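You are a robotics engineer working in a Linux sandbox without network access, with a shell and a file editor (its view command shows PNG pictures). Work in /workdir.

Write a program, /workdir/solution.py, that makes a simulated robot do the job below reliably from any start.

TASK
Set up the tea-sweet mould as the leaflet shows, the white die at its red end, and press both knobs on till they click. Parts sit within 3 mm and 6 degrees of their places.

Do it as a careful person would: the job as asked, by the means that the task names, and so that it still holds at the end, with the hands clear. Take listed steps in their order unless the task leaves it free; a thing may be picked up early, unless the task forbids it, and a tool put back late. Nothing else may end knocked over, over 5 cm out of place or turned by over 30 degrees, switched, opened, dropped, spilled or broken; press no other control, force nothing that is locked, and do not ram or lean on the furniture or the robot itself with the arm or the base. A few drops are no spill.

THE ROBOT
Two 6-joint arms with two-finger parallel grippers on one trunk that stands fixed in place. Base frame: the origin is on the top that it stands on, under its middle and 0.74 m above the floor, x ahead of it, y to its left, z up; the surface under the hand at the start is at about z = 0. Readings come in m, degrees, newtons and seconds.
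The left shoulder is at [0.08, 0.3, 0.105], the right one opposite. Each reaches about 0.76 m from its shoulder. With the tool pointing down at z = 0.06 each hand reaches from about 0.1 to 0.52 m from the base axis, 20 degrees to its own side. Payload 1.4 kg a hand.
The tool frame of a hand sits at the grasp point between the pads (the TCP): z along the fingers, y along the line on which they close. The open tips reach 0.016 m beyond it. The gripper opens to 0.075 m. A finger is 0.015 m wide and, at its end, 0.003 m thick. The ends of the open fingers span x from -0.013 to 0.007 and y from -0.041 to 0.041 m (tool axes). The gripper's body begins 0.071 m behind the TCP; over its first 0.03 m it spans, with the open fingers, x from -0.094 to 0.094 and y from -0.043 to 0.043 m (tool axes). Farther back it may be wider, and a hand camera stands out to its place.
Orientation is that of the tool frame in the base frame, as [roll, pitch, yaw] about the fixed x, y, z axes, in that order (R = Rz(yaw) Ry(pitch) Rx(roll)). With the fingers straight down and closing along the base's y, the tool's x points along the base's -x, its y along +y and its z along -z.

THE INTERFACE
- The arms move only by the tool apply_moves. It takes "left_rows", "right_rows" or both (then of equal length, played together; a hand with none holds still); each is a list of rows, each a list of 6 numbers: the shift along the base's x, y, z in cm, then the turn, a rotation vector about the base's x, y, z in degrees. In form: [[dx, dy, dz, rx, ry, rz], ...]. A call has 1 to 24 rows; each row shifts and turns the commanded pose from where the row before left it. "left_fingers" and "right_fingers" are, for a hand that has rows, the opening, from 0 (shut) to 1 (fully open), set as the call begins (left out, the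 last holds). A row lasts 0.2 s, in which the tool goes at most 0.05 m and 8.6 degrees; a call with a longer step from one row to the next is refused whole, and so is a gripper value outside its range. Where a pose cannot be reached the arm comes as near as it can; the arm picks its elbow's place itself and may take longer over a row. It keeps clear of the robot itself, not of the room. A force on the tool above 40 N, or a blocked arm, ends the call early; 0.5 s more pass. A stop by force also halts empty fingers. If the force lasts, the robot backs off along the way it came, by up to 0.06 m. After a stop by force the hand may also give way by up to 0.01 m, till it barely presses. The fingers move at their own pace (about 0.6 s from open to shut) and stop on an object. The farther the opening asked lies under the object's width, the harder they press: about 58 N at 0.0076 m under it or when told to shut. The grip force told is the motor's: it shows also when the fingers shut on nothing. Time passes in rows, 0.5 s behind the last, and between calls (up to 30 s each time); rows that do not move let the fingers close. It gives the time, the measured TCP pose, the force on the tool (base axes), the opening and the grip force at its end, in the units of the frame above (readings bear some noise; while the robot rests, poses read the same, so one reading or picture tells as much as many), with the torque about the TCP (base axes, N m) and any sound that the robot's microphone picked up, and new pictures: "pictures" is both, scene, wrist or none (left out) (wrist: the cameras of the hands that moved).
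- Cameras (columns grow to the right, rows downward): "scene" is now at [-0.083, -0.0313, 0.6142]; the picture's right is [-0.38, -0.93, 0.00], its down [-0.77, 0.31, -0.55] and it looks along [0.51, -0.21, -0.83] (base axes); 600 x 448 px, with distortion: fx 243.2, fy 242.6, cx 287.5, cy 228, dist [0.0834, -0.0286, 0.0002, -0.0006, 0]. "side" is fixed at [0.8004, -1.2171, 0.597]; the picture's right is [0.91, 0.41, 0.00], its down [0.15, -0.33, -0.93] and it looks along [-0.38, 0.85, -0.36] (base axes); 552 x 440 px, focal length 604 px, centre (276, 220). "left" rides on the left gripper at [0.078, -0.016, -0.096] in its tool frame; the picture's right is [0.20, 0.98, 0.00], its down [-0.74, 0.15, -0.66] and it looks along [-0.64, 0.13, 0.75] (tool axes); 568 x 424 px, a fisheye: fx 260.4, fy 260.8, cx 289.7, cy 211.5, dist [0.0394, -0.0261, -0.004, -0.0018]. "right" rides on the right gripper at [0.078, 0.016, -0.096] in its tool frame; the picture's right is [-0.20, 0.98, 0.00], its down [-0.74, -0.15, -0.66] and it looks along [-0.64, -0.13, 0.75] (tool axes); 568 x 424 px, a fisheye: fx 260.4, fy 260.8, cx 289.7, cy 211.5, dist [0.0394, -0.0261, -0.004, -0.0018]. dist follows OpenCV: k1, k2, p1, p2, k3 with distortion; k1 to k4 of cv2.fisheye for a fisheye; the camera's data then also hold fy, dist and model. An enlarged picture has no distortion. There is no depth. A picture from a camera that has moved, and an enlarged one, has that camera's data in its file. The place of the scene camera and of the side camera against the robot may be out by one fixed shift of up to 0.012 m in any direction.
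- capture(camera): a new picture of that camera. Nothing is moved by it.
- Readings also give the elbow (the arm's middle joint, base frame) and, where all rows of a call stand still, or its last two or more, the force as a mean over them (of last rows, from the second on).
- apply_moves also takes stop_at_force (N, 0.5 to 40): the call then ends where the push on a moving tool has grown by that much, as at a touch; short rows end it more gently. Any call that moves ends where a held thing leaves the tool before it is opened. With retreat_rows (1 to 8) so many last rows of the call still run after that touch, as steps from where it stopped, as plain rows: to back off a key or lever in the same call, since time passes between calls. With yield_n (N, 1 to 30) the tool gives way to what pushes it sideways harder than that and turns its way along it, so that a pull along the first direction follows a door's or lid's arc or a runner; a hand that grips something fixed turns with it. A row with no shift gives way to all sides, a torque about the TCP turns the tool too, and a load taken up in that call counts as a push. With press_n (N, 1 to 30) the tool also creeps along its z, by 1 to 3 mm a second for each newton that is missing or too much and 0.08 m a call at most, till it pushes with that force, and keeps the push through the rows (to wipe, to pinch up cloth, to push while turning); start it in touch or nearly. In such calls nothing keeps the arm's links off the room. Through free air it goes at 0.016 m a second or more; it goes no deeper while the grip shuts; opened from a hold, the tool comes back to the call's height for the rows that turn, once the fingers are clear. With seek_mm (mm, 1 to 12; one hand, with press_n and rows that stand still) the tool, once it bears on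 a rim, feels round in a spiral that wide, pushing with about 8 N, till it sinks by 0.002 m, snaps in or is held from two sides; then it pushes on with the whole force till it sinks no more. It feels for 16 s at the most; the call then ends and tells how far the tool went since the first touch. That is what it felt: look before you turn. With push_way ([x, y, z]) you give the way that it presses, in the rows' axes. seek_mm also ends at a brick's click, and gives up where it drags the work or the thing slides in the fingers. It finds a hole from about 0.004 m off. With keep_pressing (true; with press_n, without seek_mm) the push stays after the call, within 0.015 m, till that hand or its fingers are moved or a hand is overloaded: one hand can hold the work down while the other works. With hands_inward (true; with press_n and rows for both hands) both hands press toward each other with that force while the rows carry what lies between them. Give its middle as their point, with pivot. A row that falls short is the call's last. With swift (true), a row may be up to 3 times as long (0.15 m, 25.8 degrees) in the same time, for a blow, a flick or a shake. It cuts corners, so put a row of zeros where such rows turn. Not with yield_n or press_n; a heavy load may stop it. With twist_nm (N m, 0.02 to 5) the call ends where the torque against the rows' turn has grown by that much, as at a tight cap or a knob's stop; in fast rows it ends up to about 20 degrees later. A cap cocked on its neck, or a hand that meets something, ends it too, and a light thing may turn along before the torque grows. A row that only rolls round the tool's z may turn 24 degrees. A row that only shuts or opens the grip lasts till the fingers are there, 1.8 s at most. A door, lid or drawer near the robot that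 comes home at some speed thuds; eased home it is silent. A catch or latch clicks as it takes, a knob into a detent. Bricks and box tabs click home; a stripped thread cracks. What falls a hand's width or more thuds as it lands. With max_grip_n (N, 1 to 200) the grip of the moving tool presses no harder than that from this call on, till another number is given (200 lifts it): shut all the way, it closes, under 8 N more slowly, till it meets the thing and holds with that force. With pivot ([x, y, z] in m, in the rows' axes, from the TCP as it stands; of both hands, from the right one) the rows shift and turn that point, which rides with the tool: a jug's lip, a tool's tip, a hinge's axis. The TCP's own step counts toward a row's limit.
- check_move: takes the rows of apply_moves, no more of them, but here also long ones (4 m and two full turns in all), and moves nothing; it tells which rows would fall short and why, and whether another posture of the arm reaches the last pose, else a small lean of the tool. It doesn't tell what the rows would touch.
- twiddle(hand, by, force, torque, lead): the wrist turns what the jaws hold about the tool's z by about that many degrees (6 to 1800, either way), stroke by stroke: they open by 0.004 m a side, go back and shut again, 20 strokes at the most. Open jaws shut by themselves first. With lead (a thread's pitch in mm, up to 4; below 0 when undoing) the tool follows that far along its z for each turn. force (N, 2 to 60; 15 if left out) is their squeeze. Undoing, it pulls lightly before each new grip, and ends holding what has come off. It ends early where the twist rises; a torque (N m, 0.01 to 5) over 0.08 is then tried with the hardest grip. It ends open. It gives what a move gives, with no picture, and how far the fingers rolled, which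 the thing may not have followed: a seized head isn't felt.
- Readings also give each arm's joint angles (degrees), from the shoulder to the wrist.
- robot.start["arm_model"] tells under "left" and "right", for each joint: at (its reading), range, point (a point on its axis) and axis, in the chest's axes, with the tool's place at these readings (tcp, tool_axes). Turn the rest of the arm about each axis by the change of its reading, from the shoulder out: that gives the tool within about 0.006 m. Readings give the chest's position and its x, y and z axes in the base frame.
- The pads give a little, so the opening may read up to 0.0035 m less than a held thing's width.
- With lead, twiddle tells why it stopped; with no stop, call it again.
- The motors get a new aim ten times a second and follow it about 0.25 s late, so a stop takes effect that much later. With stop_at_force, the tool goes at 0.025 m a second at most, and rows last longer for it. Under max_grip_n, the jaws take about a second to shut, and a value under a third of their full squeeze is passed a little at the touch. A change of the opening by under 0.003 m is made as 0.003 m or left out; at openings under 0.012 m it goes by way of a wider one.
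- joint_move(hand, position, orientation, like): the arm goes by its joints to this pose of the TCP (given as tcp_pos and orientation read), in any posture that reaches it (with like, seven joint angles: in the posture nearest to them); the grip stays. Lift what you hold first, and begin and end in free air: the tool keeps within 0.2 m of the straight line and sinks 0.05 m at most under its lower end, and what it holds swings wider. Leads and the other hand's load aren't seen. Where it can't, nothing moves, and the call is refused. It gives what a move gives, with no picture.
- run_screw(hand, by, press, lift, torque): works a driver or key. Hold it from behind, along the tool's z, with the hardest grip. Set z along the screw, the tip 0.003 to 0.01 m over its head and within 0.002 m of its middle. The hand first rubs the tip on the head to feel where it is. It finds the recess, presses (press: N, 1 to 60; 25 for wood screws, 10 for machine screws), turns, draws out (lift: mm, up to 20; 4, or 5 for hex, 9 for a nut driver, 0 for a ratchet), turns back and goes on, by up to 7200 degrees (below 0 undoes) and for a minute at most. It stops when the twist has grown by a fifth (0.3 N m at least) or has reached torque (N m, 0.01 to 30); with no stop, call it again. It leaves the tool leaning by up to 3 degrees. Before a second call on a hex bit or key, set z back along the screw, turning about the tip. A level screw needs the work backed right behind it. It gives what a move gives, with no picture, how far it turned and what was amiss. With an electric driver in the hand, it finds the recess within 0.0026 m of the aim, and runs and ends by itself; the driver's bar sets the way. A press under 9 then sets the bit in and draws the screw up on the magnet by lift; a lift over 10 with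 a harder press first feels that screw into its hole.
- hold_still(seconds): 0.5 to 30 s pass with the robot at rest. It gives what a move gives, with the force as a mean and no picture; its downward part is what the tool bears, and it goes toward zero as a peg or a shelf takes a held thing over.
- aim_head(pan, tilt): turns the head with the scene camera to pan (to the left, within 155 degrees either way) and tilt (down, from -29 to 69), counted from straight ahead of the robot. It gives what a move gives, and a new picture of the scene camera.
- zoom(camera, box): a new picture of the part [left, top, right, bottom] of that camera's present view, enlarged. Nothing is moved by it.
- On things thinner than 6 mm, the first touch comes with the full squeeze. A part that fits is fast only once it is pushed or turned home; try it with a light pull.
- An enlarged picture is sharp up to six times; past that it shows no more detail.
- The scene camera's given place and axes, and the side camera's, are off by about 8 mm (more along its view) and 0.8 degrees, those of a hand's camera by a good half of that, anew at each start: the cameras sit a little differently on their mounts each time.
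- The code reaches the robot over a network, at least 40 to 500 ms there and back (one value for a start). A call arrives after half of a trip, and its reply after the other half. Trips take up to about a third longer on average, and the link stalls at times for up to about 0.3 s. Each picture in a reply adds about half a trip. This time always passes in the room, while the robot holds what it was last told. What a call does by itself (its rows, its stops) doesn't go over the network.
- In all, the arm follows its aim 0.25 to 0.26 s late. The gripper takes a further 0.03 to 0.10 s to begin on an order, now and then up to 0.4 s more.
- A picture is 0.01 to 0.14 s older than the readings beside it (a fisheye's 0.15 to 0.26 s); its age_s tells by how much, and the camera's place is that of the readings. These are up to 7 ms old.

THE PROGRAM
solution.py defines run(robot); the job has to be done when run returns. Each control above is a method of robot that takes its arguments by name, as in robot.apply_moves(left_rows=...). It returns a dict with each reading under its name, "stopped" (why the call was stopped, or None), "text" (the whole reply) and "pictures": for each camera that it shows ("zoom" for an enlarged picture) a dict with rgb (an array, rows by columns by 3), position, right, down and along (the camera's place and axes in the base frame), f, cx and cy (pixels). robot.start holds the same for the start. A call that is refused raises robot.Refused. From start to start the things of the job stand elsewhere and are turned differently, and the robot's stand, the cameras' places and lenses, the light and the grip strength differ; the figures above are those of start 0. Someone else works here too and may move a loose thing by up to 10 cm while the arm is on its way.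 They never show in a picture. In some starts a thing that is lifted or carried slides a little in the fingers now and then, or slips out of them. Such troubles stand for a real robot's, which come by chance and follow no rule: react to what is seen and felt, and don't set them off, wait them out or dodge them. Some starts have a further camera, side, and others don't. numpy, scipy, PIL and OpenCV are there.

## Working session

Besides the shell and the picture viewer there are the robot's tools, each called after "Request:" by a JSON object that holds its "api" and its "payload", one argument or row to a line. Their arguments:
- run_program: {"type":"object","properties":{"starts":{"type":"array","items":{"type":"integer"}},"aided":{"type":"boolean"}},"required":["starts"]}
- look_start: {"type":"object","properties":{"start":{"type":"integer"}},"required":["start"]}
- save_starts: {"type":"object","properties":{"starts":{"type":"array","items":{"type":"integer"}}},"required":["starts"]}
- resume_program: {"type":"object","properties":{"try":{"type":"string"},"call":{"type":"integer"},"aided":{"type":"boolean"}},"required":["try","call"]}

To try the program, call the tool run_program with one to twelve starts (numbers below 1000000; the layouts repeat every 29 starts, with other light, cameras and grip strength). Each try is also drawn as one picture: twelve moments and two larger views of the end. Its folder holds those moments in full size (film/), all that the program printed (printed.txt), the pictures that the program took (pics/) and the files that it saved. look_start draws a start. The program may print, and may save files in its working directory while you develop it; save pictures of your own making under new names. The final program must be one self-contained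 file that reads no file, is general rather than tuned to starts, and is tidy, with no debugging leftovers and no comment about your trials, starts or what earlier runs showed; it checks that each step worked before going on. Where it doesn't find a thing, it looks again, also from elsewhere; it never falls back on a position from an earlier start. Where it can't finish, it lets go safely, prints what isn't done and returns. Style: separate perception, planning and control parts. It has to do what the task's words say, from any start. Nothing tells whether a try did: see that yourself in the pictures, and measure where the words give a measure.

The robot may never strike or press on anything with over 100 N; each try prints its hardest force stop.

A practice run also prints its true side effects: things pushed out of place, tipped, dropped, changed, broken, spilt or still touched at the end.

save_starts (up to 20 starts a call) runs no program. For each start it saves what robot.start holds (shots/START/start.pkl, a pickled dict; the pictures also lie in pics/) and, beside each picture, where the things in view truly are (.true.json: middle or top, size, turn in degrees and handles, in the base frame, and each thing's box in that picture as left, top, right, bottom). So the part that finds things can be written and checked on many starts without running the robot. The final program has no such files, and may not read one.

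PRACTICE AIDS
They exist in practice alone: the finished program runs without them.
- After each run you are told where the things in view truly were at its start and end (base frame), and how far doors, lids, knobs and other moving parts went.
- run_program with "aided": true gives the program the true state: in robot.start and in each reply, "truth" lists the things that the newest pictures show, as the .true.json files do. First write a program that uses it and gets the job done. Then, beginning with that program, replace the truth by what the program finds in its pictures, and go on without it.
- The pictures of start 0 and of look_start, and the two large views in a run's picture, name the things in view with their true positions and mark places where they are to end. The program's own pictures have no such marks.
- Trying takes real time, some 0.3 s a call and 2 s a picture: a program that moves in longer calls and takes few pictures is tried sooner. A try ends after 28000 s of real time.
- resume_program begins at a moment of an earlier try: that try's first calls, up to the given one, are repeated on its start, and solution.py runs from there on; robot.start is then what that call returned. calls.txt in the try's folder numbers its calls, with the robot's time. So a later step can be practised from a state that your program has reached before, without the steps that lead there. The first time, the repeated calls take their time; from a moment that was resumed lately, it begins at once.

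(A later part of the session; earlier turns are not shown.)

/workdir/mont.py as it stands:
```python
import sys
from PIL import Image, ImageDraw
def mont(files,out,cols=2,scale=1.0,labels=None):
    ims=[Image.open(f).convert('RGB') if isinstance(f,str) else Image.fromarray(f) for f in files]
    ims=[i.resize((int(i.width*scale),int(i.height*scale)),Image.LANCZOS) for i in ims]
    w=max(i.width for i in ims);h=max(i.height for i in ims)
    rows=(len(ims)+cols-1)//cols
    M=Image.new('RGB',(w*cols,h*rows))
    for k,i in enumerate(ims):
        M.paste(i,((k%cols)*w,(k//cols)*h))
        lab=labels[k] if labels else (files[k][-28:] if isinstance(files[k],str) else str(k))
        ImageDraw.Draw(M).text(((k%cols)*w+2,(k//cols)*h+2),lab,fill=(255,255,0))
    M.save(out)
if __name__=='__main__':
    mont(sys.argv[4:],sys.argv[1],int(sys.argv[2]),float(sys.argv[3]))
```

```bash
cd /workdir && grep -n "black" -A0 runs/013_start65/dbg.txt | cut -c1-200 | head -50; sed -n '/grip:.*/h; /inspect black/,/MISHAP/p' runs/013_start65/dbg.txt | grep -v settle | head -50 | cut -c1-200
```

```text
19:[28 37s] finds black die: [(0.8, 336.0, 192.0, 26.0, 1), (0.49, 71.0, -218.0, 14.0, 0), (0.45, 305.0, -691.0, 14.0, 0)]
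--
193:[308 634s] plan black die: right 3.86 [59.68 53.39 49.96 44.66 86.71 -5.91] tilt 30.0 [-5.    0.   13.51] None
194:[315 656s] look black die: 0.8 [336.73 197.1   30.98] [-7.5   1.7  11.12] 1.0
195:[315 656s] plan black die: right 3.38 [60.68 52.6  48.9  46.46 88.19 -3.34] tilt 30.0 [-5.    0.   13.51] None
--
198:[320 668s] look black die: 0.86 [337.2  196.    32.08] [ 0.48 -1.1   1.1 ] 1.0
--
201:[327 684s] inspect black die: (115, 145) [-1.74 -0.6   3.17 -0.79  1.43  0.74] (489, 633) [-4.4  -0.75  0.19 -0.2   0.41 -0.16]
--
205:[331 694s] inspect black die: (96, 137) [-0.67 -0.06  0.75 -0.05 -0.16  0.04] (417, 506) [-0.1  -0.52  0.29 -0.03 -0.17  0.07]
--
210:[335 704s] inspect black die: (101, 130) [-0.53 -0.01  0.6  -0.05 -0.01  0.03] (399, 506) [ 0.69 -0.01  0.08 -0.07  0.01 -0.05]
--
214:[340 717s] inspect black die: (99, 123) [-0.15 -0.    0.23  0.02 -0.02 -0.01] (417, 512) [-0.73 -0.09 -0.35  0.04 -0.08  0.05]
--
219:[345 729s] inspect black die: (101, 126) [-8.73 -0.23  4.77  0.08  8.48  0.24] (411, 507) [-0.03  0.07  0.23 -0.03  0.05 -0.01]
--
224:[350 741s] inspect black die: (118, 148) [ 4.62 -0.58  1.    0.44 -3.77  0.3 ] (459, 542) [ 0.88 -0.13  0.47 -0.09 -0.09 -0.16]
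--
228:[354 748s] inspect black die: (104, 134) [-8.1  -0.23  1.78  0.4   1.91  0.05] (460, 520) [-0.38  0.22 -0.46  0.02  0.04  0.09]
--
231:[357 758s] MISHAP: Mishap('the black die does not go into its place')
--
236:[374 787s] plan black die: right 2.14 [ 73.92  16.2  105.09  46.67  88.57  -2.76] tilt 10.0 [-1.74  0.   13.12] None
237:[378 800s] track black die: 0.54 [(0.73, 14), (0.33, 64)]
238:[379 800s] look black die: 0.74 [150.51  16.41  10.68] [ -1.25  -5.08 -13.84] 1.0
239:[379 800s] plan black die: right 1.79 [ 73.92  16.13 108.52  43.32  88.4   -3.69] tilt 10.0 [-1.74  0.   13.12] None
--
242:[383 813s] track black die: 0.64 [(0.63, 11), (0.42, 45)]
243:[384 813s] look black die: 0.71 [147.42   9.46  22.22] [-3.1  -6.95 11.54] 1.0
244:[384 813s] plan black die: right 2.09 [ 74.71  13.71 108.81  45.83  85.77 -18.86] tilt 10.0 [-1.74  0.   13.12] None
245:[386 817s] track black die: 0.67 [(0.7, 12), (0.36, 51)]
246:[387 817s] look black die: 0.73 [147.62  17.42  13.02] [ 0.2   7.96 -9.2 ] 1.0
247:[387 817s] plan black die: right 1.68 [ 75.05  15.97 108.13  44.28  85.71 -19.18] tilt 10.0 [-1.74  0.   13.12] None
--
249:[391 827s] track black die: 0.64 [(0.66, 10), (0.37, 57)]
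250:[392 827s] look black die: 0.72 [146.73   9.89  22.14] [-0.89 -7.53  9.12] 1.0
251:[392 827s] plan black die: right 2.08 [ 74.77  13.77 108.77  45.72  86.14 -16.66] tilt 10.0 [-1.74  0.   13.12] None
252:[395 831s] look black die: 0.77 [147.92  10.35  20.94] [ 1.19  0.46 -1.2 ] 1.0
253:[395 831s] plan black die: right 1.58 [ 74.51  14.02 108.75  45.41  86.49 -14.65] tilt 10.0 [-1.74  0.   13.12] None
--
255:[398 839s] track black die: 0.67 [(0.69, 1), (0.42, 57)]
256:[399 839s] look black die: 0.74 [147.42   9.99  22.2 ] [-0.51 -0.36  1.26] 1.0
--
258:[405 854s] inspect black die: (154, 163) [ 1.14 -0.22 -0.41 -0.24 -1.01  0.05] (600, 709) [ 0.67  0.47 -0.22 -0.53  0.3   0.05]
--
261:[409 864s] inspect black die: (136, 165) [ 1.19  0.19 -1.28  0.24  1.32 -0.05] (450, 549) [-0.37 -0.56 -0.04 -0.04 -0.07  0.16]
--
265:[413 874s] inspect black die: (133, 145) [-1.28 -0.17  1.29 -0.15 -1.35  0.03] (464, 589) [-0.05 -0.43  0.34 -0.06 -0.01  0.02]
[327 684s] inspect black die: (115, 145) [-1.74 -0.6   3.17 -0.79  1.43  0.74] (489, 633) [-4.4  -0.75  0.19 -0.2   0.41 -0.16]
[331 694s] slid?: (96, 137) (89, 122) [-6.16 -0.41  7.08 -0.22 -1.59  0.53]
[331 694s] inspect black die: (96, 137) [-0.67 -0.06  0.75 -0.05 -0.16  0.04] (417, 506) [-0.1  -0.52  0.29 -0.03 -0.17  0.07]
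[331 694s] aim: 1.88 [ 1.04  1.5  12.43 -0.08 -0.31 -0.09]
[335 704s] slid?: (101, 130) (118, 160) [ 8.04  0.39  3.06 -0.11 -3.25 -0.03]
[335 704s] inspect black die: (101, 130) [-0.53 -0.01  0.6  -0.05 -0.01  0.03] (399, 506) [ 0.69 -0.01  0.08 -0.07  0.01 -0.05]
[335 704s] aim: 0.46 [ 0.35 -0.21 14.7  -0.2   0.14  0.24]
[336 710s] entered: 9.29 [ 1.8  -1.53  9.43 -0.55 -0.69 -0.06] [1.5, -0.6, 3.6]
[340 717s] inspect black die: (99, 123) [-0.15 -0.    0.23  0.02 -0.02 -0.01] (417, 512) [-0.73 -0.09 -0.35  0.04 -0.08  0.05]
[340 717s] aim: 0.18 [ 0.07 -0.03 15.44  0.02 -0.22 -0.12]
[341 723s] entered: 9.07 [ 0.84 -1.87  9.16 -0.64 -0.38 -0.16] [1.2, -0.6, 5.0]
[345 729s] slid?: (88, 123) (101, 126) [-8.73 -0.23  4.77  0.08  8.48  0.24]
[345 729s] inspect black die: (101, 126) [-8.73 -0.23  4.77  0.08  8.48  0.24] (411, 507) [-0.03  0.07  0.23 -0.03  0.05 -0.01]
[345 729s] aim: 4.92 [ 7.56 -0.22 14.72 -0.28  8.57 -0.29]
[350 741s] slid?: (99, 148) (118, 148) [ 4.62 -0.58  1.    0.44 -3.77  0.3 ]
[350 741s] inspect black die: (118, 148) [ 4.62 -0.58  1.    0.44 -3.77  0.3 ] (459, 542) [ 0.88 -0.13  0.47 -0.09 -0.09 -0.16]
[350 741s] aim: 1.01 [-1.5  -0.91 12.35 -0.09 -4.25 -0.26]
[354 748s] slid?: (93, 135) (104, 134) [-8.1  -0.23  1.78  0.4   1.91  0.05]
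[354 748s] inspect black die: (104, 134) [-8.1  -0.23  1.78  0.4   1.91  0.05] (460, 520) [-0.38  0.22 -0.46  0.02  0.04  0.09]
[354 748s] aim: 5.41 [ 6.01 -0.21 18.41 -0.14  2.18 -0.52]
[356 756s] entered: 11.39 [ 5.32  2.33 12.1   0.44 -1.7  -0.4 ] [1.5, -1.9, 6.8]
[357 758s] MISHAP: Mishap('the black die does not go into its place')
[405 854s] inspect black die: (154, 163) [ 1.14 -0.22 -0.41 -0.24 -1.01  0.05] (600, 709) [ 0.67  0.47 -0.22 -0.53  0.3   0.05]
[409 864s] inspect black die: (136, 165) [ 1.19  0.19 -1.28  0.24  1.32 -0.05] (450, 549) [-0.37 -0.56 -0.04 -0.04 -0.07  0.16]
[409 864s] aim: 5.11 [-4.31  1.61 14.85 -0.05  1.43 -0.29]
[413 874s] inspect black die: (133, 145) [-1.28 -0.17  1.29 -0.15 -1.35  0.03] (464, 589) [-0.05 -0.43  0.34 -0.06 -0.01  0.02]
[413 874s] aim: 2.42 [ 1.75  0.93 13.73  0.23 -1.36 -0.01]
[417 883s] inspect black die: (130, 141) [-0.02 -0.    0.03 -0.   -0.06 -0.  ] (470, 579) [ 0.09  0.15 -0.1   0.01  0.02 -0.05]
[417 883s] aim: 1.33 [ 0.93  0.85 15.29  0.05 -0.19 -0.06]
[418 889s] entered: 3.07 [-0.64  0.24  3.06  0.12  0.21 -0.34] [-1.1, 1.2, -0.3]
[419 892s] pushed: -0.46 [ 0.51 -0.24 -0.46 -0.07  0.1  -0.27] [-0.2, 0.2, 0.6]
[424 898s] check black die: (113, 150) (474, 556) [ 0.45  0.11  0.15 -0.17  0.02 -0.  ] [0.59]
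[424 898s] checkpoint: 3
[424 898s] plan board: right 1.13 [ 27.72  22.78  99.68  50.78  79.76 -64.31] tilt 10.0 [-1.74  0.   11.97] None
[428 904s] look board: 0.83 [ 383.22 -136.95    9.34] [-1.3   4.16 -0.47] 1.0
[428 904s] plan board: right 0.56 [ 28.39  22.95  99.54  50.64  79.82 -63.69] tilt 10.0 [-1.74  0.   11.97] None
[432 916s] track board: 0.66 [(0.66, 1)]
[433 916s] look board: 0.67 [ 383.29 -138.16    9.61] [ 0.07 -1.21  0.27] 1.0
[436 926s] grip: 53.6 53.2 [ 0.64 -0.77  2.28]
[439 929s] inspect board: (327, 353) [ 0.85 -0.24 -0.04 -0.41 -0.66  0.18] (392, 455) [-2.63 -0.29 -0.09 -0.16  1.13  0.21]
[444 942s] inspect board: (325, 353) [-0.02 -0.04 -0.05 -0.18  0.01  0.03] (37, 37) [ 0.45 -0.2  -0.35 -0.04 -0.12 -0.38]
[444 942s] aim: 2.46 [ 0.35  2.08 38.07  0.67  0.31  0.08]
[447 947s] inspect board: (333, 351) [-0.01 -0.03  0.1  -0.03 -0.03 -0.01] (29, 29) [ 0.03  0.02 -0.    0.   -0.02 -0.11]
[447 947s] aim: 1.06 [ 0.73 -0.05 39.22  0.32  0.13  0.22]
[448 953s] entered: 24.19 [ 0.61  1.14 24.18  0.12  0.03  0.08] [0.6, 0.6, -2.1]
[450 960s] pushed: 0.89 [-0.7   0.55  0.9  -0.09  0.12 -0.15] [0.4, 0.4, 0.7]
[455 966s] check board: (482, 494) (118, 118) [-1.15 -0.26  0.72  0.42  0.05 -0.09] [0.63]
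[455 966s] checkpoint: 2
[455 966s] plan knob: right 1.8 [-28.59  -4.23 130.53  42.12  85.59 -19.93] tilt 10.0 [-1.74  0.    9.47] None
[459 974s] look knob: 0.91 [ 270.   -414.54   17.39] [ 6.62 -0.    0.19] 1.0
```

```bash
cd /workdir && d=runs/013_start65/dbg; python mont.py v/a.png 1 0.9 $d/327_inspect_black_die.jpg $d/345_inspect_black_die.jpg $d/379_look_black_die.jpg; ls $d | grep -i black
```

```text
315_look_black_die.jpg
320_look_black_die.jpg
327_inspect_black_die.jpg
331_inspect_black_die.jpg
335_inspect_black_die.jpg
340_inspect_black_die.jpg
345_inspect_black_die.jpg
350_inspect_black_die.jpg
354_inspect_black_die.jpg
379_look_black_die.jpg
384_look_black_die.jpg
387_look_black_die.jpg
392_look_black_die.jpg
395_look_black_die.jpg
399_look_black_die.jpg
405_inspect_black_die.jpg
409_inspect_black_die.jpg
413_inspect_black_die.jpg
417_inspect_black_die.jpg
424_check_black_die.jpg
```

View /workdir/v/a.png

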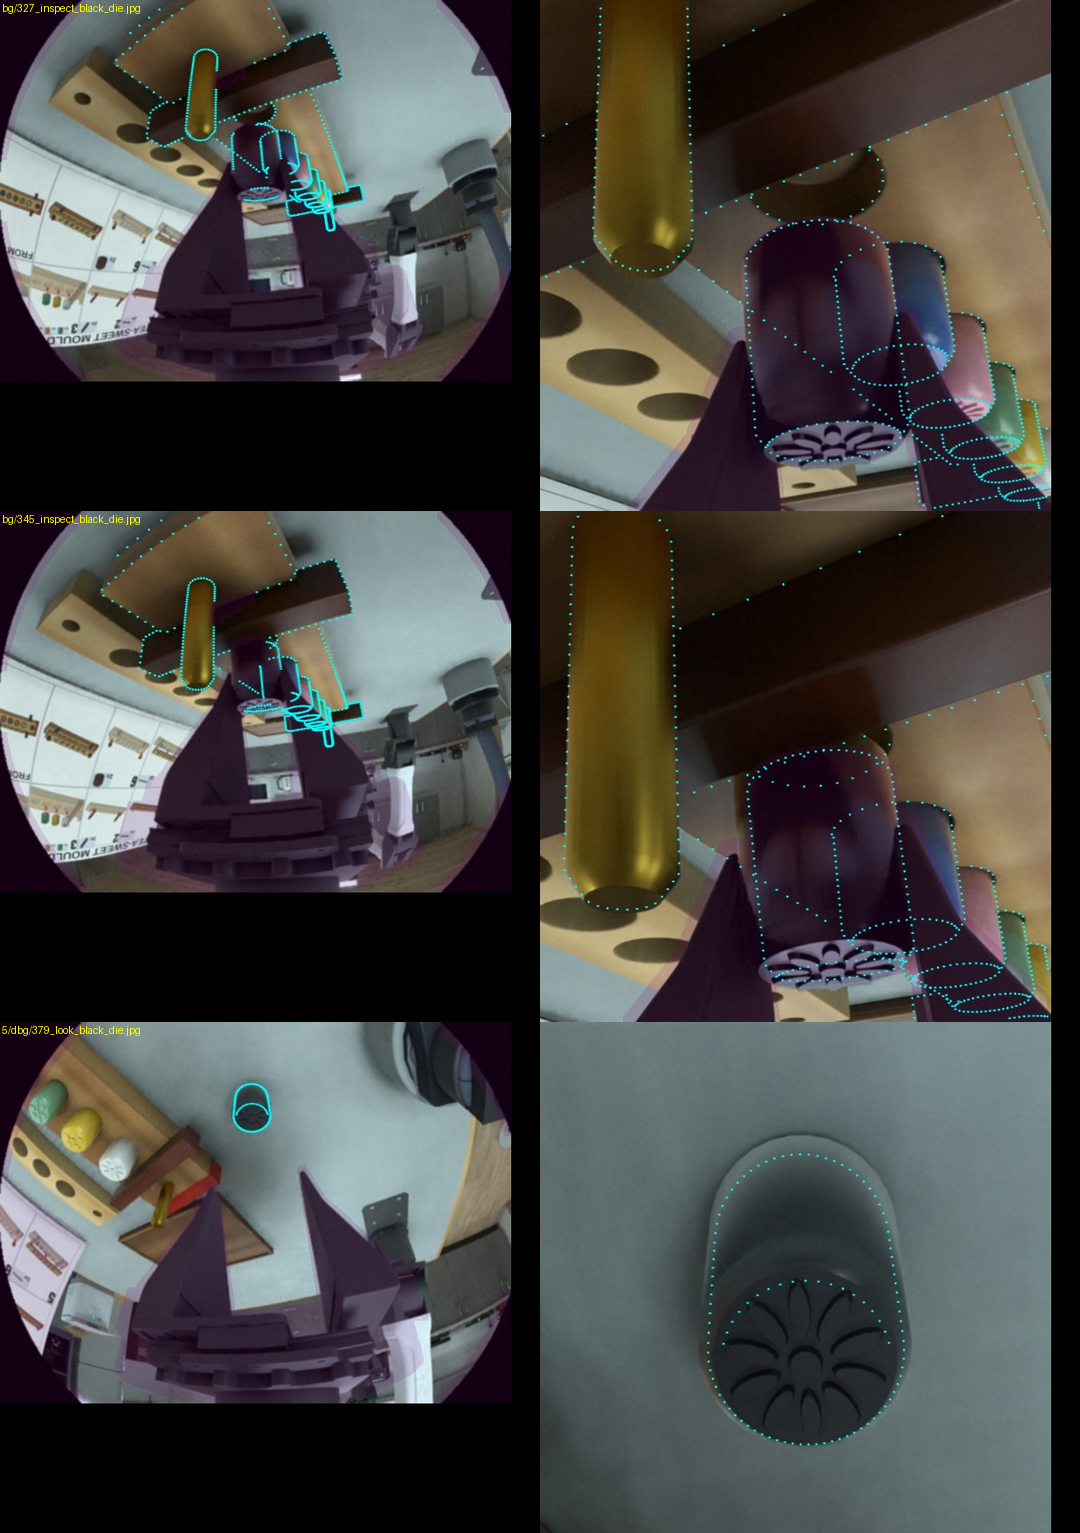

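```bash
cd /workdir && for r in runs/013_start*; do echo $r; awk '/inspect/{k=$4" "$5; if(!(k in s)){s[k]=1; first=$0}} /pushed/{print k, $0; if(k~/black/)print "   ", first}' $r/dbg.txt | cut -c1-170; done | grep -v "yellow\|green\|pink" | head -70; grep -h "check stick" runs/013*/dbg.txt | cut -c1-150
```

```text
runs/013_start41
stick: (113, [64 122s] pushed: -0.84 [ 1.54  0.85 -0.93  0.01 -0.28 -0.03] [0.6, 0.2, 0.4]
stick: (110, [92 179s] pushed: -0.36 [ 0.6   0.21 -0.44  0.06 -0.27  0.05] [1.3, 0.4, 2.6]
white die: [126 254s] pushed: -0.22 [ 0.82  0.4  -0.22  0.12 -0.16  0.27] [-3.2, 4.7, -1.8]
blue die: [287 602s] pushed: 0.54 [-0.   -0.73  0.56 -0.08 -0.15  0.12] [-1.3, 2.9, -1.4]
black die: [352 747s] pushed: -0.39 [ 0.27 -0.32 -0.39 -0.29  0.05 -0.29] [1.0, 0.0, 2.8]
    [346 729s] inspect black die: (141, 167) [ 0.5  -0.03 -0.62 -0.27 -0.64  0.05] (384, 491) [-2.84 -2.09 -1.06 -0.48 -0.15 -0.14]
board: (334, [383 811s] pushed: 0.89 [ 0.51  0.05  0.89 -0.23 -0.39 -0.24] [-2.5, -1.1, -1.7]
knob: (138, [419 888s] pushed: 1.2 [ 0.67  0.25  1.17 -0.08 -0.72 -0.26] [2.2, 4.8, 2.6]
runs/013_start58
stick: (108, [67 115s] pushed: -0.76 [ 1.33  0.92 -0.94  0.47 -0.43  0.06] [0.4, 0.6, 0.3]
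stick: (100, [95 174s] pushed: -0.58 [-0.24 -0.33 -0.61  0.01 -0.07  0.01] [0.1, -0.4, 1.0]
white die: [125 238s] pushed: 0.78 [ 0.34  0.55  0.79  0.09 -0.32  0.18] [-0.6, -0.7, -0.9]
blue die: [251 515s] pushed: -0.39 [ 0.47  0.12 -0.35  0.01 -0.51 -0.07] [1.8, -3.1, 1.5]
black die: [293 611s] pushed: -0.88 [ 1.4   0.35 -0.89  0.04  0.01 -0.09] [-0.7, 0.0, 0.9]
    [283 583s] inspect black die: (117, 146) [ 0.01 -0.41 -0.65 -0.57 -1.48  0.34] (576, 673) [-4.8  -1.64  0.92 -0.09  0.47  0.44]
board: (325, [321 668s] pushed: 1.32 [-0.42  0.4   1.34 -0.41 -0.45 -0.01] [-1.7, -0.8, 0.7]
knob: (131, [357 746s] pushed: 1.35 [ 0.76  0.33  1.35 -0.26 -0.38 -0.12] [-0.1, -0.9, 2.2]
runs/013_start60
stick: (106, [66 114s] pushed: -1.97 [ 0.45  0.59 -1.98  0.17 -0.    0.14] [0.4, -0.2, 0.6]
stick: (118, [101 183s] pushed: -2.6 [-0.04 -0.92 -2.61 -0.11 -0.06  0.04] [0.6, -0.5, -0.3]
white die: [133 247s] pushed: -0.34 [ 0.42  0.27 -0.33  0.07 -0.22 -0.09] [-0.6, 0.6, 0.3]
blue die: [279 557s] pushed: -0.17 [ 0.64 -0.06 -0.15 -0.12 -0.34 -0.02] [1.4, -3.1, 0.1]
black die: [310 626s] pushed: -1.06 [ 1.31 -0.26 -0.98 -0.1  -0.6   0.05] [0.7, 0.5, 2.2]
    [301 605s] inspect black die: (143, 162) [ 1.4  -0.23  2.19  0.11 -2.51 -0.04] (576, 730) [-3.4  -2.51 -0.5  -0.81 -0.11  0.06]
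board: (351, [346 699s] pushed: 0.86 [-0.84 -0.39  0.87 -0.34  0.12 -0.09] [-0.2, 0.2, -1.3]
knob: (136, [382 774s] pushed: 0.8 [ 1.63 -0.42  0.78  0.11 -0.52  0.09] [1.7, 3.2, 2.7]
runs/013_start63
runs/013_start64
stick: (115, [100 207s] pushed: -0.04 [ 0.59  0.72 -0.15  0.55 -0.32  0.15] [0.9, 1.9, 1.6]
stick: (115, [140 290s] pushed: -3.15 [ 0.53  0.2  -3.13 -0.17  0.03 -0.04] [-0.4, -0.4, -1.4]
white die: [171 363s] pushed: -0.43 [ 0.46 -0.21 -0.42 -0.02 -0.51  0.09] [1.6, -3.3, 1.3]
blue die: [316 717s] pushed: 8.96 [ 1.35 -0.36  9.02 -0.12 -0.84  0.07] [-2.7, 3.8, -0.1]
blue die: [322 734s] pushed: 1.22 [-0.31 -0.12  1.21  0.07  0.06  0.19] [-2.8, 5.1, -1.7]
black die: [364 836s] pushed: -1.03 [ 0.89 -0.57 -1.01 -0.29 -0.05 -0.1 ] [-0.7, 0.2, -0.4]
    [355 810s] inspect black die: (118, 145) [-0.19 -0.18 -0.85 -0.03 -1.42  0.02] (527, 700) [-2.81 -0.66 -0.04 -0.61 -0.18 -0.23]
board: (335, [400 916s] pushed: 0.95 [ 0.61  0.19  0.94 -0.43  0.08  0.21] [1.1, 0.1, 0.5]
knob: (129, [434 995s] pushed: 0.91 [ 1.08  0.69  0.88 -0.15 -0.52  0.07] [0.2, 0.7, 1.7]
runs/013_start65
stick: (113, [104 199s] pushed: -0.75 [-0.92  0.34 -0.78  0.26 -0.05  0.11] [1.1, 1.7, 1.0]
stick: (103, [151 287s] pushed: -0.9 [ 0.49 -0.77 -1.01 -0.   -0.29  0.09] [-2.3, 0.5, 0.4]
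white die: [177 345s] pushed: -0.96 [-0.08 -0.84 -0.96 -0.03 -0.14  0.05] [-1.5, 3.2, -1.7]
blue die: [303 627s] pushed: -0.33 [ 0.41  0.31 -0.32 -0.09 -0.26  0.07] [1.6, -4.1, 1.4]
black die: [419 892s] pushed: -0.46 [ 0.51 -0.24 -0.46 -0.07  0.1  -0.27] [-0.2, 0.2, 0.6]
    [327 684s] inspect black die: (115, 145) [-1.74 -0.6   3.17 -0.79  1.43  0.74] (489, 633) [-4.4  -0.75  0.19 -0.2   0.41 -0.16]
board: (333, [450 960s] pushed: 0.89 [-0.7   0.55  0.9  -0.09  0.12 -0.15] [0.4, 0.4, 0.7]
knob: (134, [481 1032s] pushed: 0.79 [-0.16  0.07  0.79  0.2  -0.21  0.18] [1.1, 2.9, 2.5]
[69 128s] check stick: (125, 130) (731, 755) [ 1.53  0.29 -0.04 -0.17  0.09 -0.24] [0.89]
[97 185s] check stick: (125, 128) (494, 551) [-0.02 -0.61 -0.25 -0.97 -0.28 -0.09] [0.91]
[72 122s] check stick: (125, 130) (717, 757) [ 1.2   0.52 -0.38 -0.07 -0.02  0.1 ] [0.9]
[100 181s] check stick: (106, 112) (490, 579) [-0.07 -0.39 -0.13 -0.25 -0.12 -0.09] [0.92]
[71 120s] check stick: (120, 132) (708, 758) [ 0.86  0.53 -0.54 -0.21  0.19  0.01] [0.89]
[106 189s] check stick: (129, 130) (568, 621) [ 0.21 -0.43 -0.81 -1.16  0.16  0.33] [0.92]
[105 214s] check stick: (121, 130) (696, 755) [ 0.58  0.29 -0.46 -0.28  0.2  -0.  ] [0.9]
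[145 297s] check stick: (127, 132) (459, 536) [ 0.43  0.16 -0.62 -2.69 -0.43 -0.01] [0.92]
[109 205s] check stick: (110, 115) (718, 753) [-0.11  0.03 -0.69 -0.08  0.51 -0.05] [0.93]
[156 293s] check stick: (108, 113) (478, 560) [ 0.74 -0.71 -0.56 -0.44 -0.17 -0.02] [0.91]
```

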